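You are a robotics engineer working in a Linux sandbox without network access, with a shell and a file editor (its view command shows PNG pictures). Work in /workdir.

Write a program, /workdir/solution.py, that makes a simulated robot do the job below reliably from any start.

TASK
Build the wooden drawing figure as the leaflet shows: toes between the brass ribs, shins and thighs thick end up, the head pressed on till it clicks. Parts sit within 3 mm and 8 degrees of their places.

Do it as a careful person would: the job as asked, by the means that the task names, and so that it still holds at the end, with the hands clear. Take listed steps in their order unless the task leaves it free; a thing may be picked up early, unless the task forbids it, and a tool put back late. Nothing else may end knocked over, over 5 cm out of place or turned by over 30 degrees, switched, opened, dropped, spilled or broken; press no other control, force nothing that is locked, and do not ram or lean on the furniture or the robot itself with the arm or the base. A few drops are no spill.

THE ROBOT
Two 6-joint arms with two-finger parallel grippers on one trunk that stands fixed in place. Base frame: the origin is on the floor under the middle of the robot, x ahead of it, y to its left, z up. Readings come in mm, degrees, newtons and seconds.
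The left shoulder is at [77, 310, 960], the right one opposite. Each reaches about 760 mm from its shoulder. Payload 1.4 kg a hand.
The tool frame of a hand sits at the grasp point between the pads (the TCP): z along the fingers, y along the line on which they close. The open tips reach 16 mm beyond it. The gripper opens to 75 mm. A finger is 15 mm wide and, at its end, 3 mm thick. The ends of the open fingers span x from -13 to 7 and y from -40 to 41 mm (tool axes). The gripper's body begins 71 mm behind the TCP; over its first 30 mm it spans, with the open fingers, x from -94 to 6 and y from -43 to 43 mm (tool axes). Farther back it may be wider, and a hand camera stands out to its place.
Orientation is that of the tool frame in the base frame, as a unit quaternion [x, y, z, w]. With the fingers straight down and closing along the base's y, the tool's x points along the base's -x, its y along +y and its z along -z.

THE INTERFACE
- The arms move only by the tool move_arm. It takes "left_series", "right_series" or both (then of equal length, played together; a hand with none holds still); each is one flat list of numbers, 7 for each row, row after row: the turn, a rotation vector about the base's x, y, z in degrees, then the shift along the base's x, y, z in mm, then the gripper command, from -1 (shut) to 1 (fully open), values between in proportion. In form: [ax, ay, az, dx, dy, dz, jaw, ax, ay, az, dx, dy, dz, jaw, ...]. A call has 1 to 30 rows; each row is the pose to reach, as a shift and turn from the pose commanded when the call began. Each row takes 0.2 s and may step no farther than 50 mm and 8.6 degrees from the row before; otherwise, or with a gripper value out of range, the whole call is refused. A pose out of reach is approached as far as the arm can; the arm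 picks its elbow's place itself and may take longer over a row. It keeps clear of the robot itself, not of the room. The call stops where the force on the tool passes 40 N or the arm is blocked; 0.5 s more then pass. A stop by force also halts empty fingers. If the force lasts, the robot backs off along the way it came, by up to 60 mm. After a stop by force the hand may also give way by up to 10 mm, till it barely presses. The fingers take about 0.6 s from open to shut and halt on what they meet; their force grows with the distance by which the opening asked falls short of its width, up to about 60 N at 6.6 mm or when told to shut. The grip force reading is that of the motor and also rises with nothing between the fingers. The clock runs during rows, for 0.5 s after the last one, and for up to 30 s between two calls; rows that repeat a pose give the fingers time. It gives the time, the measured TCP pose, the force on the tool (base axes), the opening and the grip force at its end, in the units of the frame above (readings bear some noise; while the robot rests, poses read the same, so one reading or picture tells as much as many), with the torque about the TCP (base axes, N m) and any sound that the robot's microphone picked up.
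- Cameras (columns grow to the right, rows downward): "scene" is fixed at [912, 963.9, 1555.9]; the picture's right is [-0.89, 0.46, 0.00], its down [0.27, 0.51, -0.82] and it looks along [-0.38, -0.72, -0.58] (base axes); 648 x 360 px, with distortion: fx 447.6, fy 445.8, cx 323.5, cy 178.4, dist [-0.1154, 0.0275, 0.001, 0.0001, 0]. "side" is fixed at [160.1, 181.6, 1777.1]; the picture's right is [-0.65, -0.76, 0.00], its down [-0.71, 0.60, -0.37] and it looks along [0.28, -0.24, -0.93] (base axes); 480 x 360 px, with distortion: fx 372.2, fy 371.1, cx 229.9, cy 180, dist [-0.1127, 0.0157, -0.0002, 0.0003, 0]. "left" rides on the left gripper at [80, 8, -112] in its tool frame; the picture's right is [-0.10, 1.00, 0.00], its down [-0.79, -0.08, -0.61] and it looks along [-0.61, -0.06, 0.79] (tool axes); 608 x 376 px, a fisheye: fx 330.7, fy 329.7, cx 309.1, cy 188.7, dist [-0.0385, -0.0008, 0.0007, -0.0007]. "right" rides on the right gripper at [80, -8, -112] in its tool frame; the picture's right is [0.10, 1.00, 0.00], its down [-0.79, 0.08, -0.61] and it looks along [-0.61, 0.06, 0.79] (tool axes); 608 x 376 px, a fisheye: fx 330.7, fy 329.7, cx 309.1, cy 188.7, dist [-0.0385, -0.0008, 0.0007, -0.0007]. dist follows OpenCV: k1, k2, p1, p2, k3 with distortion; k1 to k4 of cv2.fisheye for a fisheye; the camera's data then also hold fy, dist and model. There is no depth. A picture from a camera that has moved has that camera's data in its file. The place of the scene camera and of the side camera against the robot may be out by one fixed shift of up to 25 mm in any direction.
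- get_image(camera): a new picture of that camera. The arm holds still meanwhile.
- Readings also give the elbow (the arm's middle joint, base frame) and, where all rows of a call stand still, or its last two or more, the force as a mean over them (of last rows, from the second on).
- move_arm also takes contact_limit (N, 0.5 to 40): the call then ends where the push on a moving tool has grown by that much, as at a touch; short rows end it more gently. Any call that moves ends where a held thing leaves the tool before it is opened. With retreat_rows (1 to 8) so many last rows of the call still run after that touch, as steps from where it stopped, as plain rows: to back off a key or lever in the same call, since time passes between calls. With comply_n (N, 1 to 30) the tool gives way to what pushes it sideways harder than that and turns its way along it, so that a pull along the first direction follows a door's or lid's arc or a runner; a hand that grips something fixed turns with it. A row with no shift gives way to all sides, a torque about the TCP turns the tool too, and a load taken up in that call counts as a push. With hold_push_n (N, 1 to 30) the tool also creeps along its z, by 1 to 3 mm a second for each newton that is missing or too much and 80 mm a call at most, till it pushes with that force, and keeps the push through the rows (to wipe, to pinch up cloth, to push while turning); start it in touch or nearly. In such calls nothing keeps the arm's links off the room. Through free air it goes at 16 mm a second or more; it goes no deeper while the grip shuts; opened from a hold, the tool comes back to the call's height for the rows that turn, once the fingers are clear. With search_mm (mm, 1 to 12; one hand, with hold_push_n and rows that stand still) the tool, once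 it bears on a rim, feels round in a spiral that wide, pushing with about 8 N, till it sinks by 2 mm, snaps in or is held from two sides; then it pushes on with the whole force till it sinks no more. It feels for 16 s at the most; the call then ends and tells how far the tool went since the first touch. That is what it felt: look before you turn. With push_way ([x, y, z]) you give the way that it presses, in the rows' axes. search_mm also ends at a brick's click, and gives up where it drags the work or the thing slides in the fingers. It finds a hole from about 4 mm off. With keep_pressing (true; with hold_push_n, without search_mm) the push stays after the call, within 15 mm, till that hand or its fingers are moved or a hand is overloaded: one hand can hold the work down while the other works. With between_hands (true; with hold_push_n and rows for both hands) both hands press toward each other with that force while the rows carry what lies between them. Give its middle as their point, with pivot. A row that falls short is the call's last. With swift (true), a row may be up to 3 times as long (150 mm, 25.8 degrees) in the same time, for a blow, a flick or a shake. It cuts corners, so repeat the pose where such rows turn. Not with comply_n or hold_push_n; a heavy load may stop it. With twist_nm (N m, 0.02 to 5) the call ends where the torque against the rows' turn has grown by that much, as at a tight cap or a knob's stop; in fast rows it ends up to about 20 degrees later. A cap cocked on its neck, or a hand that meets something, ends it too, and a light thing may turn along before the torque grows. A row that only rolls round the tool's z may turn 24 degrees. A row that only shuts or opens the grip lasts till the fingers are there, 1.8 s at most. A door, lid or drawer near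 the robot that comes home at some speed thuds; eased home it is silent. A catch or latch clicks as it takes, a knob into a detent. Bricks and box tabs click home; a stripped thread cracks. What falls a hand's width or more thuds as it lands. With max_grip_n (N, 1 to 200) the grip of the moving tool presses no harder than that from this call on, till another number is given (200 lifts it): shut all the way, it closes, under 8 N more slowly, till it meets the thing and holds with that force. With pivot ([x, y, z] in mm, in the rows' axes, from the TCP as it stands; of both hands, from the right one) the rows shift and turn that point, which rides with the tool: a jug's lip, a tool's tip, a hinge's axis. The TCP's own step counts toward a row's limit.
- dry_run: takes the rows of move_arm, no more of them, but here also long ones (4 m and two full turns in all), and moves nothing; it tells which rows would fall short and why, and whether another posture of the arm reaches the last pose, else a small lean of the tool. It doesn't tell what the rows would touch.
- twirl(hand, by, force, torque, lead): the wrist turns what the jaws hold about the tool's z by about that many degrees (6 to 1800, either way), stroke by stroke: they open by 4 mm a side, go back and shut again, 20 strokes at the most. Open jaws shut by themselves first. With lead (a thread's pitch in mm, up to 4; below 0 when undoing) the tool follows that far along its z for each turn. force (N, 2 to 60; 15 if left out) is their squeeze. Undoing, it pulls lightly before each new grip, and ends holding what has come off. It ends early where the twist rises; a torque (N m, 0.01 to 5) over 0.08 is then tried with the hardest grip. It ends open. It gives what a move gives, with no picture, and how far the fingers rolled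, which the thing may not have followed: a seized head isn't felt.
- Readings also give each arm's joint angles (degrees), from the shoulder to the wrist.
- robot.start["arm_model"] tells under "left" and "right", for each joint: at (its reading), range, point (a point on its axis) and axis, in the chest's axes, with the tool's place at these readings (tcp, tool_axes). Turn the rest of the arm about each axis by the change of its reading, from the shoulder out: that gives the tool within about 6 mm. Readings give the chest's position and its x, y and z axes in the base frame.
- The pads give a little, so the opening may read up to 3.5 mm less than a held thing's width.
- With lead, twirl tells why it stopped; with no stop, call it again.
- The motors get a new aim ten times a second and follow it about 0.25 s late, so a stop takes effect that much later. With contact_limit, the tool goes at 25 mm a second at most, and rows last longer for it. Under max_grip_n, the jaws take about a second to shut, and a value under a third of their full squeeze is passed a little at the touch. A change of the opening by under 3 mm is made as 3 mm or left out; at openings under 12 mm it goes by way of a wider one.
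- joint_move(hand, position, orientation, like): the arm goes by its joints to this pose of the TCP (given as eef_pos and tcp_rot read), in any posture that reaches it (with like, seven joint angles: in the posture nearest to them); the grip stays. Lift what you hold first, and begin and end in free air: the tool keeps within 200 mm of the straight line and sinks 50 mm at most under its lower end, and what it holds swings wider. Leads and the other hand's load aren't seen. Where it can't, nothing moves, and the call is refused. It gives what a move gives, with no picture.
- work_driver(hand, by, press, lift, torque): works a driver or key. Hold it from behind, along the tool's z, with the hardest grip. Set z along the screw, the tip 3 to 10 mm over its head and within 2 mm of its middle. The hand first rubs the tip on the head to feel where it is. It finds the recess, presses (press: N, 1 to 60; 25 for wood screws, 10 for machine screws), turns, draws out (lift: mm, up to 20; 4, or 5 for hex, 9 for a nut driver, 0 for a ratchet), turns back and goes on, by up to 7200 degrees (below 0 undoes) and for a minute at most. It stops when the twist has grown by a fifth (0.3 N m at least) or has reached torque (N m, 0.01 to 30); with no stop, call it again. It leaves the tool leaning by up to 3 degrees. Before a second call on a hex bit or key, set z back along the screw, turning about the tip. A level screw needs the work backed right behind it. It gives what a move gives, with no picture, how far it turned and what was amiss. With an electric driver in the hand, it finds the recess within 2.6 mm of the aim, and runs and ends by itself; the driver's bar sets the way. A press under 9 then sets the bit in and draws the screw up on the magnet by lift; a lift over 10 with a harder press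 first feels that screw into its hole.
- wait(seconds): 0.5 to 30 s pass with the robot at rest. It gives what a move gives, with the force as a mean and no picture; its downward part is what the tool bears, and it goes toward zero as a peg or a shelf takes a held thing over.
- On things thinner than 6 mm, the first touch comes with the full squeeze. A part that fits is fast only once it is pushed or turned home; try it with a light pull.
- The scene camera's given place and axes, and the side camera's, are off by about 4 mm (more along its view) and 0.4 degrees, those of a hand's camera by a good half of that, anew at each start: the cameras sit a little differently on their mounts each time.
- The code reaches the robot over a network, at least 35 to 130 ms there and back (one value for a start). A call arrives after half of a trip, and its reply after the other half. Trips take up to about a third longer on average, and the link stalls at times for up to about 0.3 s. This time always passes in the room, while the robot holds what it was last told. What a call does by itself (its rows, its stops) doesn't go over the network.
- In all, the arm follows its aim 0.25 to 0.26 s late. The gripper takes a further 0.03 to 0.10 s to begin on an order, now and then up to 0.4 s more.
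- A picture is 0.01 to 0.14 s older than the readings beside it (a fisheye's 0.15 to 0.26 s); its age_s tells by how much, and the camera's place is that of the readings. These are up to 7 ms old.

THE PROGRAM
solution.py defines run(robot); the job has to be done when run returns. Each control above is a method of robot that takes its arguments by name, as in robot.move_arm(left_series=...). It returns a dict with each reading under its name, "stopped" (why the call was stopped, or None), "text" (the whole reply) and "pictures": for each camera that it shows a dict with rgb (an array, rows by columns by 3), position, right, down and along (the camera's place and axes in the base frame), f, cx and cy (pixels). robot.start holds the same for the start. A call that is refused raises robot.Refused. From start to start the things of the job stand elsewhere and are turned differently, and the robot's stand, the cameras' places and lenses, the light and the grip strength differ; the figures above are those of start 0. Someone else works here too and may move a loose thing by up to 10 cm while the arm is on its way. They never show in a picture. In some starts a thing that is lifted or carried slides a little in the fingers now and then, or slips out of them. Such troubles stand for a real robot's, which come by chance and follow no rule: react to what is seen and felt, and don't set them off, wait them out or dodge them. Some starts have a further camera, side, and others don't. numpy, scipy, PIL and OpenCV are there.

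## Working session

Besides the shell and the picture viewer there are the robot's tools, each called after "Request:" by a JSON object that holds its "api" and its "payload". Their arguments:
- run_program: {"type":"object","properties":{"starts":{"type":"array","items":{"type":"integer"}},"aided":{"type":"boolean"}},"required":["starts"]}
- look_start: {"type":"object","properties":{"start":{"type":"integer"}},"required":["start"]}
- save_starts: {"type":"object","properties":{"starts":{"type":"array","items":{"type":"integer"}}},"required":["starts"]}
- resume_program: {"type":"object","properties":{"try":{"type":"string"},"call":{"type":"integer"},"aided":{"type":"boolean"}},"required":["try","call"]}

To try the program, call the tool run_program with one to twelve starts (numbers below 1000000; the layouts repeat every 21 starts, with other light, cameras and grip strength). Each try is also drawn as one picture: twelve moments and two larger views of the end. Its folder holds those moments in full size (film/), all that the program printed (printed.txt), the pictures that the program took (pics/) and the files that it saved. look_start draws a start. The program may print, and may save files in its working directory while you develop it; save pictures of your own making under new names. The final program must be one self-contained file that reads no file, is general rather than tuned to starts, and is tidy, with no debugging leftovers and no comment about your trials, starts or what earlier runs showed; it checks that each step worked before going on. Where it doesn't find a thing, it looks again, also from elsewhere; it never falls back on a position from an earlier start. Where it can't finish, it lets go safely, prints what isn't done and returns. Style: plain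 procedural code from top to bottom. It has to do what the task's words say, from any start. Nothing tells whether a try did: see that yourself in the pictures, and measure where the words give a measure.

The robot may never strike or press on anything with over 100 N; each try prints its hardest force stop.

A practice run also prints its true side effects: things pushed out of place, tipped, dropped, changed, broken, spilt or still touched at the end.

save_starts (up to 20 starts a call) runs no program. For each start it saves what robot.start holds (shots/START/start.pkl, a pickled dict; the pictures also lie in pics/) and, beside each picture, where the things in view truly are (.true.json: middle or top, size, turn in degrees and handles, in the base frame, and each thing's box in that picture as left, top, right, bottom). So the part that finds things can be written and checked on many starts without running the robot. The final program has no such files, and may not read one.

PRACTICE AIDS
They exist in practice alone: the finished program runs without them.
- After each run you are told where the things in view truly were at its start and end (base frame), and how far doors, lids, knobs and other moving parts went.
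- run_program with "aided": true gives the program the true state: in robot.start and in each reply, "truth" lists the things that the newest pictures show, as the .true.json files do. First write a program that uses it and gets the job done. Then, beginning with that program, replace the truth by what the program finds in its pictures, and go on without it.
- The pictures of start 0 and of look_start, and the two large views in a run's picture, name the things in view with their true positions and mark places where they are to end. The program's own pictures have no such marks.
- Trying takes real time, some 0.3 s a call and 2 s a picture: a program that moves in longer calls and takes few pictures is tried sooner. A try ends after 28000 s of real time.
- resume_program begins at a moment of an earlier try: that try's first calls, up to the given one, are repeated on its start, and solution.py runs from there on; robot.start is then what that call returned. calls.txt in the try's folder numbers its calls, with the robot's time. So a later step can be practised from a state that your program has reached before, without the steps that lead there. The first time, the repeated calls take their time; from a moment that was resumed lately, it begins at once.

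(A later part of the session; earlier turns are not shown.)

```bash
cd /workdir && cat src/b_arm.py src/d_parts.py
```

```text
# ---------------------------------------------------------------- the arms: kinematics and servo

CHAIN = [((0, 0, 0), "z"), ((20, 0, 0), "y"), ((0, 0, 264), "y"), ((-60, 0, 245), "y"), ((0, 0, 73.9), "x"), ((0, 0, 0), "z")]
TOOL = np.array([44, 0, 166.0])
LIMITS = np.array([(-148, -45, 2, -88, -88, -118), (148, 118, 175, 88, 88, 118)])
FRICTION = np.array([0.17, 0.38, 0.58, 0.78, 0.45, 0.35])  # degrees by which a joint trails its aim
DRAG, SAG = np.array([0, 0.055, 0, 0, 0, 0]), np.array([0, -0.02, 0, 0, 0, 0])  # what each N m of load adds to that: either way, and one way
PLAY = np.array([0.12, 0, 0, 0, 0.08, 0.04])  # degrees of backlash that the motors don't read
NEAR_ENOUGH = np.array([0.07, 0.05, 0.08, 0.1, 0.2, 0.5])  # degrees of error for which a joint isn't moved
FLEX = np.array([0, 0.04, 0.03, 0.39, 0.75, 0])  # degrees for each N m of load that the motors don't read
GIVE = np.degrees(1 / np.array([80, 80, 80, 10, 10, 10]))  # degrees for each N m by which the motors give way


def links(arm, q):
    """The frame after each joint, then the tool's."""
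    frames = [arm.base]
    for k, (offset, axis) in enumerate(CHAIN):
        frames.append(frames[-1] @ pose(offset) @ spin(axis, q[..., k]))
    return frames[1:] + [frames[-1] @ pose(TOOL)]


def tool(arm, q):
    return links(arm, q)[-1]


def joints_for(arm, T):
    """Joint angles for tool poses; NaN beyond the arm's length."""
    T = inv(arm.base) @ T
    x, y, z = np.moveaxis(carry(T, -TOOL), -1, 0)
    heading = np.degrees(np.arctan2(y, x))
    R = spin("z", -heading) @ T
    pitch = np.arctan2(-R[..., 0, 2], -R[..., 2, 2]) + np.pi
    out, up = np.hypot(x, y) - CHAIN[1][0][0] - CHAIN[4][0][2] * np.sin(pitch), z - CHAIN[4][0][2] * np.cos(pitch)
    upper, fore, crank = CHAIN[2][0][2], norm(CHAIN[3][0]), np.arctan2(-CHAIN[3][0][0], CHAIN[3][0][2])
    cosine = (out ** 2 + up ** 2 - upper ** 2 - fore ** 2) / (2 * upper * fore)
    elbow = np.arccos(np.where(np.abs(cosine) < 1, cosine, np.nan))
    shoulder = np.arctan2(out, up) - np.arctan2(fore * np.sin(elbow), upper + fore * np.cos(elbow))
    rest = [shoulder, elbow + crank, pitch - shoulder - elbow - crank, -np.arcsin(np.clip(R[..., 1, 2], -1, 1)), np.arctan2(R[..., 1, 0], R[..., 1, 1])]
    return np.stack([heading, *np.degrees(rest)], -1)


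def levers(frames, point):
    """For each joint: how a degree of it moves the point (mm) and turns the tool (degrees)."""
    axes = np.stack([F[..., :3, "xyz".index(axis)] for F, (_, axis) in zip(frames, CHAIN)], -2)
    origins = np.stack([F[..., :3, 3] for F in frames[:6]], -2)
    return np.concatenate([np.cross(axes, point[..., None, :] - origins) * np.pi / 180, axes], -1)


def loads(arm, q):
    """The torque of the arm's own weight on each joint, in N m."""
    frames = links(arm, q)
    masses = [(1, (0, 0, 132), 1.2), (2, (-30, 0, 122), 1.0), (3, (0, 0, 40), 0.85), (5, (0, 0, 66), 0.9)]
    return sum(-0.562 * kg * levers(frames, carry(frames[k], at))[..., 2] * (np.arange(6) <= k) for k, at, kg in masses)


def bend(arm, q):
    """True joint angles less those read, at the angles read."""
    return arm.offsets + arm.flex * loads(arm, q)


def as_read(arm, q):
    return q - bend(arm, q - bend(arm, q))


def joints_now(arm):
    return arm.read + bend(arm, arm.read) - PLAY * arm.way


def hand_pose(arm):
    return tool(arm, joints_now(arm))


def freedom(arm, q):
    """Degrees left to the nearest joint limit or to a nearly straight elbow; negative out of reach."""
    aim = q - arm.offsets
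    room = np.minimum(aim - LIMITS[0], LIMITS[1] - aim).min(-1)
    return np.nan_to_num(np.minimum(room, (aim[..., 2] - 22) / 2), nan=-99)


def take_readings(arm, reply):
    T = pose(reply[arm.name + "_eef_pos"], Rotation.from_quat(reply[arm.name + "_tcp_rot"]).as_rotvec(degrees=True))
    arm.read, arm.width, arm.reply = joints_for(arm.nominal, T), reply[arm.name + "_width"], reply


def camera_mount(side):
    T = np.eye(4)
    T[:3, :3] = Rotation.from_matrix([[-0.0974 * side, -0.7871, -0.6091], [0.9952, -0.077 * side, -0.0596 * side], [0, -0.612, 0.7908]]).as_matrix()
    T[:3, 3] = 79.6, 7.6 * side, -112
    return T


def new_arm(robot, name):
    side = 1 if name == "left" else -1
    chest = pose(robot.start["chest position"], Rotation.from_matrix(np.transpose(robot.start["chest axes"])).as_rotvec(degrees=True))
    arm = SimpleNamespace(robot=robot, name=name, side=side, base=chest @ pose((*robot.start["arm_model"][name]["point"][0][:2], 0)),
                          offsets=np.zeros(6), flex=FLEX, way=np.zeros(6), surplus=np.zeros(6), friction=np.array([FRICTION, FRICTION]),
                          opening=75.0, held=None, gripped=0.0, way_out=None, came_by=[], astray=False, mount=camera_mount(side))
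    arm.nominal = SimpleNamespace(base=arm.base)
    take_readings(arm, robot.start)
    arm.aim = arm.read
    return arm


def in_steps(arm, path, pace, turn=6):
    """The joint path, divided so that no step moves the tool farther than pace or turns it by more than turn."""
    steps = [path[0]]
    for a, b in zip(path, path[1:]):
        poses = tool(arm, np.linspace(a, b, 9))
        size = np.maximum(norm(np.diff(poses[:, :3, 3], axis=0)) / pace, norm(turn_of(poses[1:] @ inv(poses[:-1]))) / turn).max()
        steps += list(np.linspace(a, b, int(8 * size) + 2)[1:])
    return np.array(steps)


def send(arm, aims, **options):
    """Plays joint aims as rows. Tells whether all were played."""
    aims = in_steps(arm.nominal, [arm.aim, *aims], 46, 8)[1:]
    for first in range(0, len(aims), 30):
        start, poses = tool(arm.nominal, arm.aim), tool(arm.nominal, aims[first:first + 30])
        rows = np.c_[turn_of(poses @ inv(start)), poses[:, :3, 3] - start[:3, 3], np.full(len(poses), arm.opening / 37.5 - 1)]
        take_readings(arm, arm.robot.move_arm(**{arm.name + "_series": rows.ravel().tolist()}, **options))
        if arm.reply["stopped"] or "short by" in arm.reply["text"]:
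            arm.aim, arm.astray = arm.read, True
            return False
        arm.aim = aims[first:first + 30][-1]
    return True


def regain_aim(arm):
    """After a stop the commanded pose is only roughly known: commands a known one, if the robot allows that here."""
    T = tool(arm.nominal, arm.read)
    with suppress(arm.robot.Refused):
        reply = arm.robot.joint_move(hand=arm.name, position=T[:3, 3].tolist(), orientation=Rotation.from_matrix(T[:3, :3]).as_quat().tolist(),
                                     like=arm.reply[arm.name + "_joint angles"])
        arm.aim, arm.astray = arm.read, False
        take_readings(arm, reply)


def trail(arm, way, load):
    return way * (np.where(way > 0, *arm.friction) + DRAG * np.abs(load)) + SAG * load


def follow(arm, path, pace=32, free=True):
    """Moves through true joint angles, leading each joint by its friction; slow moves in free air learn what that is. Tells whether the arm got there."""
    path, aims, before = in_steps(arm, [joints_now(arm), *path], pace), [], arm.read
    resting = np.ptp(path, axis=0) < NEAR_ENOUGH
    for change, wanted, load in zip(np.diff(path, axis=0) * ~resting, as_read(arm, path[1:]), loads(arm, path[1:])):
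        way = np.where(np.abs(change) > 0.015, np.sign(change), arm.way)
        arm.way, arm.surplus = way, arm.surplus * (way == arm.way) * np.exp(-np.abs(change) / 6)
        lead = trail(arm, way, load) + arm.surplus
        aims += [wanted + PLAY * way + lead] if aims else [before + 0.7 * lead, wanted + PLAY * way + lead]
    done = send(arm, np.where(resting, arm.aim, aims + aims[-1:] * 2))
    surplus = np.clip(arm.aim - arm.read - trail(arm, way, load), -0.5, 0.5) * (done and free and pace <= 10)
    lesson = 0.15 * surplus * (way * (arm.read - before) > 0.15)
    arm.friction, arm.surplus = arm.friction + way * lesson * [way > 0, way < 0], surplus - lesson
    return done


def bear_down(arm, rest, point, forces):
    """Pushes straight down at a point with these forces in turn, from the joint aims with which the hand rests there."""
    torques = -np.outer(forces, np.degrees(levers(links(arm, joints_now(arm)), point)[:, 2]) / 1000)
    return send(arm, rest + torques * (GIVE + FLEX))


# ---------------------------------------------------------------- the kit's shapes; origins at the bottom of the bore, z along it

def bores(*heights, radius=2.8, xs=(0,)):
    return [(x, z, radius) for z in heights for x in xs]


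def limb(*rings):
    """A round piece whose rings (z, x of the middle, radii) need not share an axis."""
    return np.vstack([lathe((z, *radii), at=(x, 0, 0), sides=12) for z, x, *radii in rings])


FORMS = {
    "foot": shape([lathe((0, 9), (11.8, 8.5), (15.5, 7.1)),
                   np.vstack([box((-8, 8), [-4], (0, 12.8)), box((-8.8, 8.8), [-27], (0, 8.8)), box((-4.9, 4.9), [-36.3], (0, 5.3))])], bores(0, 15.5)),
    "shin": shape([lathe((0, 5.8), (15, 7.5), (30.6, 8.7), (41, 8.0))], bores(0, 41)),
    "ball": shape([bead(9, 12.8)], bores(0, 12.8), step=1.5),
    "thigh": shape([lathe((0, 7.8), (20, 11.1), (39, 13.2), (54, 11.7))], bores(0, 54)),
    "pelvis": shape([lathe((0, 28.5, 13), (6.7, 31.3, 14.8), (17.7, 29.2, 13.2), (27.6, 21.3, 9.1), sides=24), pin(0, 2.4, 27, 102)], bores(0, xs=(-18, 18))),
    "waist": shape([bead(13, 16)], bores(0, 16, radius=3.8)),
    "chest": shape([lathe((0, 17.2, 10.6), (16.8, 25.8, 14.8), (29, 28, 16.2), (40.7, 26.8, 15.4), (48.2, 15.3, 8.6), sides=24), lathe((48, 6.1), (58, 6.1)),
                    box((-45.2, 45.2), (-6.4, 6.4), (25.1, 29.7)), pin(-41, 2.4, 29, 46.8), pin(41, 2.4, 29, 46.8)], bores(0, 58, radius=3.6)),
    "arm": shape([bead(10.8, 14.7), limb((10.5, 14.8, 4.9), (4.6, 14.9, 8.4), (-8.5, 17.6, 8.1), (-45, 25.2, 5.8)), bead(6, 10, at=(25.4, 0, -55)),
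                  limb((-54, 25.4, 5.5), (-60, 25.5, 6.6), (-82.3, 26.5, 3.8)), limb((-82, 26.5, 3), (-95, 26.6, 3.2, 7), (-103, 26.3, 1.2, 3.1))], bores(14.7, radius=3.6)),
    "head": shape([lathe((0, 7.2), (5, 10.4), (12, 12.5), (20, 13.4), (27, 12.2), (32, 10.2), (36, 4))], bores(0, radius=3.8)),
    "stand": shape([lathe((0, 64.8), (14.7, 64.8), (17.5, 62.3), sides=48)] + [lathe((17, 1.6), (172, 1.6), (175, 0.4), at=(x, 0, 0), sides=6) for x in (-18, 18)]
                   + [box((x - 1, x + 1), (-29, -16), (17, 20)) for x in (-28.8, -6.6, 6.6, 28.8)], step=3),
    "holder": shape([box((-7.7, 7.7), (-7.7, 7.7), (0, 109)), box((-24, 24), (-7.2, 7.2), (108.4, 117))], step=3),
    "mat": shape([box((-125, 125), (-110, 110), (0, 9))], step=6),
    "leaflet": shape([box((-92, 92), (-210, 210), (0, 0.5)), np.vstack([box((-92, -89), (-210, 210), [0]), box((58, 61), (-210, 210), [269])])]
                     + [np.vstack([box((-89, 81), (y - 1.5, y + 1.5), [2]), box([22], (y - 1.5, y + 1.5), [202])]) for y in (-125, 125)], step=8),
}
HANG = spin("y", 4)  # how an arm leans on a pin
ON_RACK = [spin("z", yaw) @ pose((20, 0, 117)) @ HANG for yaw in (0, 180)]
RACKS = ("holder", "half rack", "rack")  # with no, one and two arms on it
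FORMS |= {RACKS[n]: shape(FORMS["holder"].pieces + [carry(T, piece) for T in ON_RACK[:n] for piece in FORMS["arm"].pieces], step=3) for n in (1, 2)}
FORMS["ribs"] = shape(FORMS["stand"].pieces[3:])
ROUND = ("shin", "ball", "thigh", "waist", "head")
UPRIGHT, OVER = (0, 0, 0), (180, 0, 0)
RESTS = {"foot": [UPRIGHT, (0, 90, 0), (0, -90, 0), (0, 42, 0), (0, -42, 0), (25, 0, 0), (-25, 0, 0)], "shin": [UPRIGHT, (86, 0, 0), OVER], "ball": [UPRIGHT, (90, 0, 0)],
         "thigh": [UPRIGHT, (83, 0, 0), OVER], "pelvis": [UPRIGHT, (97, 0, 0)], "waist": [UPRIGHT, (45, 0, 0), (90, 0, 0)], "chest": [UPRIGHT, (88, 0, 0)],
         "arm": [(90, 0, 0), (-90, 0, 0)], "head": [UPRIGHT, (86, 0, 0)], **{kind: [UPRIGHT] for kind in RACKS}}


def seats(kind, base, height, top, *places):
    """A step of the leaflet: the part, what it goes on, its poses there, and how far the rod or pin stands above them."""
    return [SimpleNamespace(kind=kind, base=base, T=raised(T, height), lift=top - height) for T in places or [np.eye(4)]]


RODS, SHOULDERS = pose([(-18, 0, 0), (18, 0, 0)]), spin("z", [0, 180]) @ pose((41, 0, 0))
STEPS = [seats("foot", "stand", 17.5, 175, *RODS), seats("shin", "stand", 33, 175, *RODS), seats("ball", "stand", 74, 175, *RODS),
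         seats("thigh", "stand", 86.8, 175, *RODS), seats("ball", "stand", 140.8, 175, *RODS), seats("pelvis", "stand", 153.6, 175),
         seats("waist", "pelvis", 27.6, 102), seats("chest", "pelvis", 43.6, 102), seats("arm", "chest", 29.7, 46.8, *SHOULDERS),
         seats("head", "chest", 58, 58)]
HOVER, RISE, SLACK = 14, 40, 12  # mm: above a rod's tip, above a hold, and between the open fingers and a part
KIT = [seat.kind for step in STEPS for seat in step]
BASES = ("pelvis", "chest")


def thing(kind, T):
    return SimpleNamespace(kind=kind, form=FORMS[kind], T=T, margin=0.3, views=None, seat=None, lay=None, rise=RISE, moves=0, checked=False, nudges=0, askew=False)


def middle(item):
    return carry(item.T, item.form.middle)


def on_pin(item):
    return item.seat is not None or item.kind == "arm" and item.T[2, 2] > 0.9


def levelled(T, point):
    """The pose, turned about a point till its z is up."""
    return turned_about(point, unit(np.cross(T[:3, 2], UP)) * angle(T[:3, 2], UP)) @ T


def straightened(item, hand):
    """The hand's pose once the part in it stands straight on its pin."""
    return levelled(item.T, carry(item.T, 7 * UP)) @ inv(item.T) @ hand


def base_of(world, seat):
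    return next(item for item in [world.stand] + world.built if item.kind == seat.base)


def facing(world):
    return heading_of(np.mean(world.stand_seen, 0))


def twist(world, item):
    """By how many degrees a part is turned against the stand; half turns don't count."""
    return (heading_of(item.T) - facing(world) + 90) % 180 - 90


def seat_pose(world, seat, squared=False):
    """The pose of a part in its seat: facing as the stand does, straight below the tip of what it goes on. squared: once that faces so, too."""
    base = base_of(world, seat)
    tip = carry(base.T @ spin("z", -twist(world, base) * squared) @ seat.T, seat.lift * UP)
    return pose(tip - seat.lift * UP, (facing(world) + heading_of(seat.T)) * UP)


def settled(world, seat, squared=False):
    return seat_pose(world, seat, squared) @ (HANG if seat.kind == "arm" else np.eye(4))


def open_seats(world):
    """The empty seats of the first step that isn't done."""
    empty = [[seat for seat in step if all(item.seat is not seat for item in world.built)] for step in STEPS]
    return next(filter(None, empty), [])


def in_hands(world):
    return [arm.held for arm in world.arms if arm.held]


def without_item(items, item):
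    return [other for other in items if other is not item]
```

```bash
cd /workdir && cat src/g_plan.py
```

```text
# ---------------------------------------------------------------- keeping clear of things

FOREARM = shape([box((-95, -25), (-38, 38), (-35, 275)), box((-40, 38), (-42, 42), (-40, 40))], step=10)
WRIST = shape([box((-75, 35), (-38, 38), (-32, 106))], step=10)
TRUNK = SimpleNamespace(form=shape([box((-60, 170), (-418, 418), (600, 933)), box((-60, 5), (-50, 50), (933, 1500))], step=25), T=np.eye(4))
MAT_EDGE = shape([box((-127, 127), (-112, 112), (-20, 9))], step=6)


def body(arm, q, opening):
    """The arm's solids at these joint angles, the fingers first."""
    frames = links(arm, q)
    return hand_solids(frames[6], opening) + [(CAMERA, frames[6] @ arm.mount), (WRIST, frames[3]), (FOREARM, frames[2])]


def other_arm(world, arm):
    return world.arms[arm is world.arms[0]]


def arm_things(arm):
    return as_things(body(arm, joints_now(arm), arm.width) + ([(arm.held.form, hand_pose(arm) @ arm.held.in_hand)] if arm.held else []))


def standing(world, but=None):
    return without_item(world.leaflets + world.fixed + [world.stand] + world.built + world.loose, but)


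def gaps(solids, obstacles, far=20.0):
    """For each posture in a stack: the least distance between the solids and the obstacles, up to far."""
    least = np.full(len(solids[0][1]), far)
    middles, radii = np.array([middle(other) for other in obstacles]), np.array([other.form.radius for other in obstacles])
    for form, T in solids:
        near = distance_to(form, carry(inv(T), middles)) - radii < least[:, None]
        for k in np.flatnonzero(near.any(0)):
            rows = np.flatnonzero(near[:, k])
            relative = inv(obstacles[k].T) @ T[rows]
            for a, b, M in ((form, obstacles[k].form, relative), (obstacles[k].form, form, inv(relative))):
                points = carry(M, a.cloud)
                close = np.nonzero(np.maximum(b.bounds[0] - points, points - b.bounds[1]).max(-1) < least[rows, None])
                np.minimum.at(least, rows[close[0]], distance_to(b, points[close]))
    return least


def bottoms(solids):
    return np.min([(T[..., 2, :3] @ form.corners.T).min(-1) + T[..., 2, 3] for form, T in solids], 0)


def ground_gaps(world, solids):
    return np.minimum(bottoms(solids) - world.table, gaps(solids, as_things([(MAT_EDGE, mat.T) for mat in world.mats])))


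def room(world, arm, q, opening, obstacles):
    """The arm's clearance in each posture. Its fingertips may go nearer to the table than the rest."""
    solids = body(arm, q, opening)
    return np.min([gaps(solids, obstacles + [TRUNK]), ground_gaps(world, solids[:2]) + 2.5, ground_gaps(world, solids[2:]) - 1.5], 0)


def travel_room(world, arm, q):
    other = arm_things(other_arm(world, arm))
    least = np.minimum(room(world, arm, q, arm.width, standing(world)), gaps(body(arm, q, arm.width), other, 45.0) - 25)
    if arm.held:
        load = [(arm.held.form, tool(arm, q) @ arm.held.in_hand)]
        least = np.min([least, gaps(load, standing(world) + other + [TRUNK]), ground_gaps(world, load)], 0)
    return least


def route(world, arm, goal):
    """The shortest way through a few joint postures that keeps clear of everything, or None. The way that the arm came by is favoured."""
    ends = np.array([joints_now(arm), goal])
    hands, end_room = tool(arm, ends), travel_room(world, arm, ends)
    backed = [raised(hands, up) @ pose((0, 0, -back)) for up, back in ((30, 0), (70, 0), (130, 0), (0, 40), (30, 70), (80, 60), (0, 110))]
    spread = np.vstack([joints_for(arm, np.vstack(backed)), for_side(arm, SURVEY), [for_side(arm, HOME)],
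                        np.linspace(*ends, 50) + world.dice.normal((0, -15, 0, 0, 0, 0), (15, 12, 15, 20, 15, 25), (50, 6))])
    nodes, back = np.vstack([ends, *arm.came_by, spread[freedom(arm, spread) > 2]]), np.r_[0, 2:len(arm.came_by) + 2]
    costs, checked = norm((nodes[:, None] - nodes) * (8, 7, 6, 4, 3, 2)) + 30, set()
    costs[back[1:], back[:-1]] *= 0.7
    for attempt in range(150):
        lengths, before = sparse.csgraph.dijkstra(costs, indices=1, return_predecessors=True)
        if not np.isfinite(lengths[0]):
            break
        way = [0]
        while way[-1] != 1:
            way.append(before[way[-1]])
        leg = next((leg for leg in zip(way, way[1:]) if leg not in checked), None)
        if leg is None:
            return nodes[way[1:]]
        steps = in_steps(arm, nodes[list(leg)], 10)
        from_ends = norm(tool(arm, steps)[:, None, :3, 3] - hands[:, :3, 3])
        checked.add(leg)
        if (travel_room(world, arm, steps) < np.minimum((end_room - 2 + 0.1 * np.maximum(from_ends - 15, 0)).min(1), 15)).any():
            costs[leg], costs[leg[::-1]] = np.inf, np.inf
            costs[list(leg)] += 60
            if attempt == 0:
                costs[2 + np.flatnonzero(travel_room(world, arm, nodes[2:]) < 8)] = np.inf
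    return None


# ---------------------------------------------------------------- choosing grips

def grips_at(place, headings, width, cost=0.0, lean=(0, 0, 0)):
    """Hand poses in a part's frame that close on a place: from all round the line of closing, deep in the jaws or at their tips."""
    return [SimpleNamespace(T=pose(place, lean) @ spin("z", heading) @ spin("y", 180 - pitch) @ pose(np.negative(at)), at=at, width=width, cost=cost + shallow)
            for heading in headings for pitch in np.arange(-180, 180, 6) for at, shallow in (((-1.5, 0, 5), 0), ((0, 0, 10), 0.3), ((1.2, 0, 12.5), 1))]


def end_to_end(length):
    return grips_at((0, 0, length / 2), [0], length, 4, (90, 0, 0))


GRIPS = {"foot": grips_at((0, -4, 7.5), (90, 270), 18) + grips_at((0, -18, 6), (90, 270), 17, 5) + grips_at((0, -13.6, 5), (0, 180), 45, 8),
         "shin": grips_at((0, 0, 30.6), [0], 17.4) + end_to_end(41),
         "ball": grips_at((0, 0, 6.4), [0], 18) + grips_at((0, 0, 6.4), [0], 18, 3, (25, 0, 0)) + end_to_end(12.8),
         "thigh": grips_at((0, 0, 39), [0], 26.4) + end_to_end(54),
         "pelvis": grips_at((0, 0, 12), [0], 29.4) + grips_at((0, 0, 55), (0, 90), 4.8, 0.5),
         "waist": grips_at((0, 0, 8), [0], 26) + grips_at((0, 0, 8), [0], 26, 3, (25, 0, 0)) + end_to_end(16),
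         "chest": grips_at((0, 0, 31), [0], 32.4) + grips_at((0, 0, 56.5), (30, 60, 90, 120, 150), 12.2, 3) + end_to_end(58),
         "arm": grips_at((0, 0, 7.3), (0, 180), 21.6) + grips_at((0, 0, 7.3), (-25, 25, 155, 205), 21.6, 5) + grips_at((15.5, 0, 0), (0, 180), 16.8, 1.5)
         + grips_at((23.1, 0, -35), np.arange(0, 360, 15), 12.9, 2, (0, -11.8, 0)),
         "head": grips_at((0, 0, 20), [0], 26.8) + end_to_end(36)}
ALL_ROUND = spin("z", np.arange(0, 360, 15))
SAME = {"foot": spin("z", [0]), "arm": spin("z", [0]), "pelvis": spin("z", [0, 180]), "chest": spin("z", [0, 180]),
        "shin": ALL_ROUND, "thigh": ALL_ROUND, "head": ALL_ROUND,
        **{kind: np.vstack([ALL_ROUND, turned_about(FORMS[kind].middle, OVER) @ ALL_ROUND]) for kind in ("ball", "waist")}}


def nearest_fit(item, T):
    """Of the poses that are as good as T for a part, the one that it has to turn least for."""
    turns = turn_of(T @ SAME[item.kind] @ inv(item.T))
    k = norm(turns).argmin()
    return turned_about(T[:3, 3], -turns[k] * UP * (item.kind in ROUND)) @ T @ SAME[item.kind][k]


@cache
def usable_grips(kind):
    """The grips in which the hand doesn't hit the part, even if it is a little off; passes is how far up the bore's line a rod gets before it meets the hand."""
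    usable, rods, errors = [], np.arange(-20, 161, 4), pose([(0, 0, 0), (0, 0, 0), (2.5, 0, 0), (-2.5, 0, 0), (0, 0, 2.5)])
    for grip in GRIPS[kind]:
        solids = hand_solids(grip.T @ errors, grip.width + np.array([SLACK, 0, 0, 0, 0]))
        if (gaps(solids, [thing(kind, np.eye(4))], 3.0) > (2.5, -0.8, -0.8, -0.8, -0.8)).all():
            met = np.min([distance_to(form, carry(inv(T[1]), rods[:-1, None] * UP)) for form, T in solids], 0) < 4
            usable.append(changed(grip, passes=rods[np.r_[met, True].argmax()]))
    return usable


def way_off(kind, grip, hand):
    """The direction in which the open hand gets clear of a part: upward if it can, else backward."""
    solids = hand_solids(raised(hand, np.arange(0, RISE + 1, 4)), grip.width + SLACK)
    return UP if gaps(solids, [thing(kind, hand @ inv(grip.T))], 3.0).min() > 2.4 else -hand[:3, 2]


def free_spots(world, item):
    """Roomy, bare places, well inside what is known to be table, where a part could be set down."""
    known = np.vstack([carry(mat.T, mat.form.corners)[:, :2] for mat in world.mats] + [place[None, :2] for place in world.vacated])
    fence, grid = ConvexHull(known).equations, table_grid(2)[::6, ::6][cv2.dilate(world.marks, disc(17))[::6, ::6] < 0.25 + 0.2 * world.setbacks]
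    grid = grid[(grid @ fence[:, :2].T + fence[:, 2]).max(1) < -5]
    levels = surface(world, grid[:, None] + lattice((-1, 0, 1), (-1, 0, 1)) * (12 + min(item.form.radius, 35)))
    grid = np.c_[grid, levels[:, 4]][np.ptp(levels, axis=1) == 0]
    space = np.min([distance_to(other.form, carry(inv(other.T), grid + 8 * UP)) for other in standing(world, item)], 0)
    grid, scores, spots = grid[space > 40], (np.minimum(space, 110) - 0.1 * np.abs(grid[:, 1]) - 0.1 * grid[:, 0])[space > 40], []
    while len(spots) < 8 and len(grid):
        spots.append(grid[scores.argmax()])
        grid, scores = grid[norm(grid - spots[-1]) > 80], scores[norm(grid - spots[-1]) > 80]
    return spots


def rest_poses(world, item, on_its_side):
    """Poses in which a part could be set down: upright, as it lay before, and on its side if that is asked for or it can't stand."""
    spots, turns = pose(np.reshape(free_spots(world, item), (-1, 1, 3))), lying(item.kind)
    upright, others = turns[turns[:, 2, 2] > 0.99][:20 // min(len(SAME[item.kind]), 2)], turns[np.abs(turns[:, 2, 2]) < 0.2]
    if item.kind == "arm":
        others = np.vstack([others[::4] @ spin("z", roll) for roll in ((0, -50, 50) if on_its_side else [0])])
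    else:
        others = others[::2] if on_its_side else others[:0]
    lay = thing(item.kind, item.T if item.lay is None else item.lay)
    if lay.T[2, 2] < 0.99 and lowest(lay) < world.table + 14:
        others = np.vstack([others, spin("z", np.arange(0, 360, 36)) @ lay.T])
    return [*(spots @ upright).reshape(-1, 4, 4), *(spots[:3] @ on_floor(item.form, others)).reshape(-1, 4, 4)]


def least_room(world):
    return 2.4 - 0.5 * min(world.setbacks, 3)


def may_hold(world, arm, item, hands, openings):
    """The arm's clearance with the hand in each of these poses; none out of reach."""
    q, space = joints_for(arm, hands), np.zeros(len(hands))
    usable = freedom(arm, q) > 2
    space[usable] = room(world, arm, q[usable], np.broadcast_to(openings, len(q))[usable], standing(world, item))
    return space * (space > least_room(world))


def try_hold(world, arm, item, grip, hand, top, place):
    """Checks the hand's ways to and from a hold at the part's own place (0), its seat (1) or another. Gives its cost and how far above it the hand has to stop."""
    heights, way = np.linspace(top, 0, int(top / 4) + 2), way_off(item.kind, grip, hand)
    space = np.minimum.accumulate(may_hold(world, arm, item, raised(hand, heights), grip.width + SLACK * (way is UP)))
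    if way is not UP:
        space = np.minimum(space, may_hold(world, arm, item, pose(np.linspace(0, RISE, 11)[:, None] * way) @ hand, grip.width + SLACK).min())
    if place == 0 and on_pin(item):
        space = np.minimum(space, may_hold(world, arm, item, raised(straightened(item, hand), heights), grip.width).min())
    may_stop = (space > 0) & ((heights == 0) | (place == 1 and way is UP) & (heights <= top - HOVER - 30))
    costs = np.where(may_stop, 6 / np.clip(space, 0.5, 6) - 1 + 0.03 * heights + (way is not UP), np.inf)
    return costs.min(), heights[costs.argmin()]


def first_guess(world, arm, item, place, in_part, top, most_askew):
    """For each of these hand poses on a part at a place: the cost of the arm's posture; infinite out of reach or where the table is in the way."""
    upward, costs = place[2] @ in_part, np.full(in_part.shape[:2], np.inf)
    sane = (upward[..., 2] < 0.3) & (np.abs(upward[..., 1]) < most_askew)
    hands, floor = place @ in_part[sane], min(surface(world, place[:3, 3]), lowest(thing(item.kind, place))) + least_room(world)
    solids = hand_solids(hands, 30) + [(CAMERA, hands @ arm.mount)]
    clear = (bottoms(solids[:2]) + 2.5 > floor) & (bottoms(solids[2:]) - 1.5 > world.table + least_room(world))
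    sane[sane], hands = clear, hands[clear]
    free = np.min([freedom(arm, joints_for(arm, raised(hands, height))) for height in (top, max(top - RISE, 0))], 0)
    costs[sane] = np.where(free > 2, 8 / np.maximum(free, 2) + 2 * np.abs(hands[:, 2, 1]), np.inf)
    return costs


def cheapest_chain(costs, grip_cost, detours, goals):
    """The holds (arm, place, grip, turn) of the cheapest carries from place 0 to one of the goals, and their cost."""
    holds = costs.min(-1) + grip_cost / 2
    onward, legs = np.where(goals, 0, np.inf), []
    for _ in range(detours + 1):
        ahead = holds + onward[:, None]
        total = (holds + ahead.min(1)[:, None]).transpose(1, 0, 2).reshape(len(onward), -1)
        legs.insert(0, (total.argmin(1), ahead.argmin(1)))
        onward = np.r_[np.inf, np.inf, total.min(1)[2:]]
    here, chain = 0, []
    for choice, target in legs:
        a, g = divmod(choice[here], len(grip_cost))
        chain += [(a, place, g, costs[a, place, g].argmin()) for place in (here, target[a, g])]
        here = target[a, g]
    return chain, total[0].min()


def plan_move(world, item, seat, detours, later=None):
    """The cheapest way to get a part to a seat, with so many stops on the table; with no seat, to any free spot. Gives its first carry, or None.
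    later: the world in which the part is to go on from its first stop."""
    holder, later = next((arm for arm in world.arms if arm.held is item), None), later or world
    grips = ([changed(item.grip, T=inv(item.in_hand))] if holder else []) + usable_grips(item.kind)
    grip_cost, passes, widths = np.array([(grip.cost + world.setbacks * world.dice.random(), grip.passes, grip.width) for grip in grips]).T
    places = np.array([item.T, seat_pose(later, seat) if seat else item.T] + (rest_poses(later, item, detours != 1) if detours or not seat else []))
    tops, number = np.r_[item.rise, seat.lift + HOVER if seat else RISE, np.full(len(places) - 2, RISE)], np.arange(len(places))
    in_part = SAME[item.kind] @ np.array([grip.T for grip in grips])[:, None]
    costs = np.float32([[first_guess(world, arm, item, place, in_part, top, 0.7 if n < 2 else 0.5) for n, place, top in zip(number, places, tops)] for arm in world.arms])
    early_stop = np.where(passes > 0, 0.02 * np.maximum(tops[1] - HOVER - passes, 0), np.inf)
    costs[:, 1] += early_stop[:, None]
    costs[:, 2:] += 4 * (places[2:, 2, 2] < 0.99)[:, None, None]
    stops, screened = np.full_like(costs, np.nan), np.zeros(costs.shape, bool)
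    if holder:
        costs[:, 0], hold = np.inf, (int(holder is world.arms[1]), 0, 0, 0)
        costs[hold], stops[hold] = 0, 0
    for tried in range(600):
        chain, cost = cheapest_chain(np.where(np.isnan(stops), costs + 0.01 * tried, costs), grip_cost, detours, number == 1 if seat else number > 1)
        if not np.isfinite(cost):
            break
        hold = next((hold for hold in chain if np.isnan(stops[hold])), None)
        if hold is None:
            start, end = [places[place] @ in_part[g, t] for _, place, g, t in chain[:2]]
            return SimpleNamespace(arm=world.arms[chain[0][0]], item=item, seat=None if detours else seat, grip=grips[chain[0][2]], cost=cost,
                                   start=start, end=end, stop=stops[chain[1]])
        a, place, g, t = hold
        scene, arm = later if place else world, world.arms[a]
        extra, stops[hold] = try_hold(scene, arm, item, grips[g], places[place] @ in_part[g, t], tops[place], place)
        costs[hold] += max(extra - (early_stop[g] if place == 1 else 0), 0)
        if extra == np.inf:
            rivals = np.where(screened[a, place], np.inf, costs[a, place] + grip_cost[:, None])
            g, t = np.nonzero(rivals < np.sort(rivals, None)[100])
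            highest_stop = max(tops[1] - HOVER - 30, 0) * (place == 1)
            blocked = may_hold(scene, arm, item, raised(places[place], highest_stop) @ in_part[g, t], widths[g] + SLACK) == 0
            screened[a, place, g, t], costs[a, place, g[blocked], t[blocked]] = True, np.inf
    return None


# for each kind: the spots to push at, the best first; along which of its axes; and how far past the goal
NUDGES = {"foot": ([(0, -26, 5.2), (0, -35, 3.5)], 0, 2.3), "chest": ([(40, 0, 23)], 1, 0.6), "arm": ([(0, 0, 3)], 1, 0.3)}
TIPS = np.array([spin("z", heading) @ spin("y", pitch) @ spin("z", roll) @ pose((0, 0, -13))
                 for heading, pitch, roll in lattice(np.arange(0, 360, 15), np.arange(93, 256, 9), (-20, 0, 20))])
TIPS = raised(TIPS, -bottoms(hand_solids(TIPS, 1)[:2]))


def nudges_at(world, arm, item, same, spot):
    """Ways in which an arm's nearly shut fingertips can push at a spot of a seated part till that sits straight, the easiest postures first."""
    (_, axis, past), goal, shifts = NUDGES[item.kind], thing(item.kind, settled(world, item.seat, True) @ same), np.arange(45, 0, -0.5)
    out = goal.T[:3, axis] * np.sign((carry(item.T @ same, spot) - carry(goal.T, spot)) @ goal.T[:3, axis])
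    costs = first_guess(world, arm, item, goal.T, pose(spot) @ TIPS[:, None], RISE, 1)[:, 0]
    for k in np.argsort(costs)[:np.isfinite(costs).sum()]:
        hands = pose(np.outer(shifts, out)) @ goal.T @ pose(spot) @ TIPS[k]
        touch, start = [(gaps(hand_solids(hands, 1), [part], 5.0) < gap).argmax() for part, gap in ((goal, 0), (item, 3.5))]
        end, grip = pose(-past * (1 + 0.4 * item.nudges) * out) @ hands[touch], SimpleNamespace(T=inv(item.T) @ hands[start], width=1 - SLACK)
        at_tips = distance_to(goal.form, carry(inv(goal.T) @ hands[touch], (0, 0, 12))) < 7.5
        if 0 < start < touch and at_tips and may_hold(world, arm, item, end[None], 1)[0]:
            if (cost := costs[k] + try_hold(world, arm, item, grip, hands[start], RISE, 2)[0]) < np.inf:
                yield SimpleNamespace(arm=arm, item=item, grip=grip, start=hands[start], end=end, cost=cost)


def plan_nudge(world, item):
    for spot in NUDGES[item.kind][0]:
        if plans := [plan for arm, same in product(world.arms, SAME[item.kind]) for plan in islice(nudges_at(world, arm, item, same, spot), 15)]:
            return min(plans, key=lambda plan: plan.cost)
    return None


def foreseen(world, step):
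    """The world with the figure built up to a step."""
    later = changed(world, built=list(world.built))
    while (seat := open_seats(later)[0]) is not step[0]:
        later.built.append(thing(seat.kind, seat_pose(later, seat)))
        later.built[-1].seat = seat
    return later
```

```bash
cd /workdir && cat src/h_look.py dev/mk.sh dev/ed.py
```

```text
# ---------------------------------------------------------------- moving and looking closely

class Mishap(Exception):
    """A step has failed."""


class Lost(Mishap):
    """Something isn't where it was thought to be."""


def require(condition, trouble, kind=Mishap):
    if not condition:
        raise kind(trouble)


def glide(arm, *poses, pace=5, free=True):
    """Moves the hand in straight lines, as far as the arm reaches. Gives the way from the last pose to where the hand has got."""
    path = [hand_pose(arm)]
    for T in poses:
        start, shares = path[-1], np.linspace(0, 1, int(1.1 * norm(T[:3, 3] - path[-1][:3, 3]) / pace) + 2)[1:, None]
        path += list(turned_about(start[:3, 3], shares * turn_of(T @ inv(start)), shares * (T - start)[:3, 3]) @ start)
    q = joints_for(arm, np.array(path[1:]))
    if len(q := q[np.minimum.accumulate(freedom(arm, q)) > -10]):
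        follow(arm, q, pace, free)
    return (hand_pose(arm) - poses[-1])[:3, 3]


def close_in(arm, T, within, way=UP):
    """Brings the hand to a pose from above, or from another way, and again from a little way off till it ends that near, sideways."""
    for _ in range(5):
        glide(arm, pose(14 * way) @ T, pose(8 * way) @ T)
        glide(arm, pose(4 * way) @ T, pace=3)
        if norm(np.cross(glide(arm, T, pace=3), way)) < within:
            break


def note_way_out(arm, hand, distance, way=UP):
    arm.way_out = way, hand[:3, 3] + distance * way


def withdraw(arm):
    """Takes the hand straight out of the tight place that it may be in, after opening it if a grip has failed."""
    if not arm.held and not arm.opening:
        set_jaws(arm, max(arm.width, arm.gripped) + SLACK)
    if arm.way_out:
        (way, clear), hand, arm.way_out = arm.way_out, hand_pose(arm), None
        if (distance := (clear - hand[:3, 3]) @ way) > 3:
            glide(arm, pose(distance * way) @ hand, pace=8)


def go(world, arm, *goals):
    """Takes the arm to the first of these postures that it finds a free way to."""
    withdraw(arm)
    if arm.astray and travel_room(world, arm, joints_now(arm)[None])[0] > 10:
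        regain_aim(arm)
    way = next((way for goal in 2 * goals if (way := route(world, arm, goal)) is not None), None)
    require(way is not None, f"the {arm.name} arm finds no free way")
    arm.came_by = [*way[-2::-1], joints_now(arm), *arm.came_by][:10]
    require(follow(arm, way), f"the {arm.name} arm was stopped")


def park(world, arm):
    if np.abs(joints_now(arm) - for_side(arm, HOME)).max() > 5:
        go(world, arm, for_side(arm, HOME))


def set_jaws(arm, opening, **options):
    arm.opening = min(opening, 75.0)
    send(arm, np.tile(arm.aim, (7, 1)), **options)


def ready_jaws(world, arm, opening):
    """Sets the empty jaws; where they might touch something in that, the arm is parked first."""
    withdraw(arm)
    if room(world, arm, np.tile(joints_now(arm), (16, 1)), np.linspace(arm.width, opening, 16), standing(world)).min() < 8:
        park(world, arm)
    set_jaws(arm, opening)


def stances():
    """Hand poses whose camera has the origin in view, beyond the fingertips."""
    heading, pitch, roll, far = lattice(np.arange(0, 360, 15), np.arange(-15, 75, 12), (-25, 0, 25), (175, 215, 270, 350, 450)).T
    return spin("z", heading) @ spin("y", 180 - pitch) @ spin("z", roll) @ pose((-80, 0, 112) - np.outer(far, (-0.375, 0, 0.927)))


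STANCES = stances()


def insight(world, arm, eyes, item, spots):
    """For each eye: how much it would tell of the place of some spots on an item, as a 3 x 3 matrix."""
    blockers = [(other.form, other.T, other.margin) for other in standing(world, item) + holding_hand(other_arm(world, arm))]
    share = in_sight(np.tile(spots, (len(eyes), 1)), np.repeat(eyes, len(spots), 0), blockers).reshape(len(eyes), -1).mean(1)
    way = eyes - spots.mean(0)
    return (np.eye(3) - unit(way)[:, :, None] * unit(way)[:, None]) * (share ** 2 * (200 / norm(way)) ** 2)[:, None, None]


def holding_hand(arm):
    return as_things(hand_solids(hand_pose(arm), arm.width) + [(CAMERA, hand_pose(arm) @ arm.mount)], 1) if arm.held else []


def look(world, arm, item, views, also=np.zeros((0, 3))):
    """Takes the picture that adds most to what the views show of an item, and of some further spots."""
    spots = np.vstack([carry(item.T, item.form.cloud[::len(item.form.cloud) // 30 + 1]), also])
    q = joints_for(arm, pose(spots.mean(0)) @ STANCES)
    untried, q = world.dice.permutation(q[freedom(arm, q) > 5]), q[:0]
    while len(q) < 30 and len(untried):
        q, untried = np.vstack([q, untried[:300][travel_room(world, arm, untried[:300]) > 12]]), untried[300:]
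    require(len(q), f"the {arm.name} camera can't get a view of the {item.kind}")
    eyes = np.vstack([(tool(arm, q) @ arm.mount)[:, :3, 3], *[view.T[:3, 3] for view in views]])
    matrices, ways = insight(world, arm, eyes, item, spots), eyes - spots.mean(0)
    gains = np.log(np.linalg.det(matrices[:len(q)] + matrices[len(q):].sum(0) + 0.03 * np.eye(3))) - 0.001 * norm(q - joints_now(arm))
    gains -= 2 * (angle(ways[:len(q), None], ways[len(q):]) < 25).any(1)
    go(world, arm, *q[np.argsort(-gains)[:6]])
    view = photograph(arm)
    view.other_hand = holding_hand(other_arm(world, arm))
    return view


def nearest_arm(world, item):
    return min(world.arms, key=lambda arm: norm(middle(item) - arm.base[:3, 3]))


def look_twice(world, arm, item, views=(), also=np.zeros((0, 3))):
    first = look(world, arm, item, list(views), also)
    return [*views, first, look(world, arm, item, [*views, first], also)]


def examine(world, item):
    """Settles a loose part's pose from two close views."""
    arm = nearest_arm(world, item)
    park(world, other_arm(world, arm))
    views = look_twice(world, arm, item)
    poses = item.T[None] if on_pin(item) else np.insert(resting(world, item.kind, middle(item), np.arange(-3, 4, 3)), 0, item.T, 0)
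    item.T = search(item.kind, poses, without(views, world.mats + standing(world, item)), 1.5, 6, keep=8)
    item.views = fit([[item]], views, standing(world), doubt=(3, 3, 3, 10, 10, 10), drift=0.7)
    if agreement([item], item.views, standing(world)) < 0.35:
        world.loose, world.refuted, item.views = without_item(world.loose, item), world.refuted + [item], None
        raise Lost(f"the {item.kind} isn't where it was")
    if item.kind in ("ball", "waist") and item.T[2, 2] < 0:
        item.T = item.T @ turned_about(item.form.middle, OVER)
    if angle(item.T[:3, 2], UP) < (15 if item.kind in ROUND else 2.5):
        item.T = levelled(item.T, middle(item))
    if -4 < (gap := lowest(item) - surface(world, middle(item))) < 3:
        item.T = raised(item.T, -gap)


def fit_figure(world, seat, views, drift):
    """Finds the figure in the views, without the part of this seat. Gives what the seat is on, and the views as corrected."""
    base, others = base_of(world, seat), standing(world) + in_hands(world)
    figure = [base] + [item for item in [world.stand] + world.built if item is not base and item.seat is not seat]
    top = [item for item in figure if base.kind == "chest" and (item is base or item.seat and item.seat.base == "chest")]
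    world.stand.T = levelled(world.stand.T, carry(world.stand.T, 170 * UP))
    for item in world.built:
        item.T = item.T if item.kind in BASES else settled(world, item.seat)
    move_to_fit(figure, views, others, lattice(*[np.linspace(-10, 10, 15)] * 3), 18)
    views = fit([figure], views, others, doubt=(2, 2, 2, 0.5, 0.5, 3 if base is world.stand else 0.05), drift=drift)
    if top:
        move_to_fit(top, views, others, lattice([-1, 0, 1], [-1, 0, 1], [0], np.arange(-12, 13)), 36)
        views = fit([top], views, others, doubt=(0.5, 0.5, 0.5, 0.5, 0.5, 2), drift=np.minimum(drift, 0.3), spreads=(1.5, 1, 0.8))
    require(agreement(figure, views, others) > 0.3, "the stand isn't where it was", Lost)
    world.stand_seen += [world.stand.T] * (base is world.stand)
    return base, views


def slid_poses(item, hand):
    """Poses into which a part may have sunk and swung in the fingers since it was taken."""
    x, z, swing = lattice(np.arange(-26, 27, 2), np.arange(-26, 27, 2), np.arange(-48, 49, 8)).T
    shifts = np.c_[x, 0 * x, z]
    way = shifts @ hand[:3, :3].T
    likely = (norm(way[:, :2]) < 3) & (way[:, 2] < 2) & (way[:, 2] > -0.7 * item.form.radius)
    return hand @ turned_about(item.grip.at, np.outer(swing, (0, 1, 0)), shifts)[likely] @ item.as_taken


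def fit_hold(world, item, seat, views):
    """Finds the held part and what it goes on in the holder's view and the other hand's. The part counts as slid only where that fits clearly better."""
    own, fingers, others = views[0], views[1].other_hand[:2], standing(world) + [item]
    item.T, fixed, drift = own.hand @ item.in_hand, np.full(6, 0.01), np.r_[0.01, np.full(len(views) - 1, 0.7)]
    views = [own] + fit([fingers], [aligned(view, fingers + [item], others, 8) for view in views[1:]], others, doubt=fixed, drift=1)
    base, views = fit_figure(world, seat, views, drift)
    masked, base_pose, trials = without(views, standing(world)), base.T, []
    poses = np.array([search(item.kind, poses, masked, 0.8, 2.5) for poses in (item.T[None], slid_poses(item, own.hand))])
    doubt = [(1.5, 0.7, 1.5, 3, 5, 3), (1, 1, 1, 0.3, 0.3, 1) if base is world.stand else (1, 1, 1, 2, 2, 2)]
    for T in poses[:1 + evidence(item.kind, poses, masked, 0.8).argmax()]:
        item.T, base.T = T, base_pose
        fitted = fit([[item], [base]], views, others, doubt, 2 * drift, (1.5, 1.2, 1, 0.8, 0.8), own.hand[:3, :3])
        trials.append((agreement([item], fitted, others) - 0.03 * len(trials), item.T, base.T))
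    seen, item.T, base.T = max(trials, key=lambda trial: trial[0])
    require(seen > 0.3, f"the {item.kind} isn't seen in the hand")
    item.in_hand = inv(own.hand) @ item.T
cd /workdir; cat src/*.py dev/tap.py $1 > solution.py; python3 -m py_compile solution.py
def sub(f,a,b,n=1):
    f='/workdir/src/'+f if '/' not in f else f
    s=open(f).read(); assert s.count(a)>=1,(f,a); open(f,'w').write(s.replace(a,b) if n==0 else s.replace(a,b,n))
def between(f,a,b,new):
    f='/workdir/src/'+f if '/' not in f else f
    s=open(f).read(); i=s.index(a); j=s.index(b,i+1) if b else len(s); open(f,'w').write(s[:i]+new+s[j:])
```

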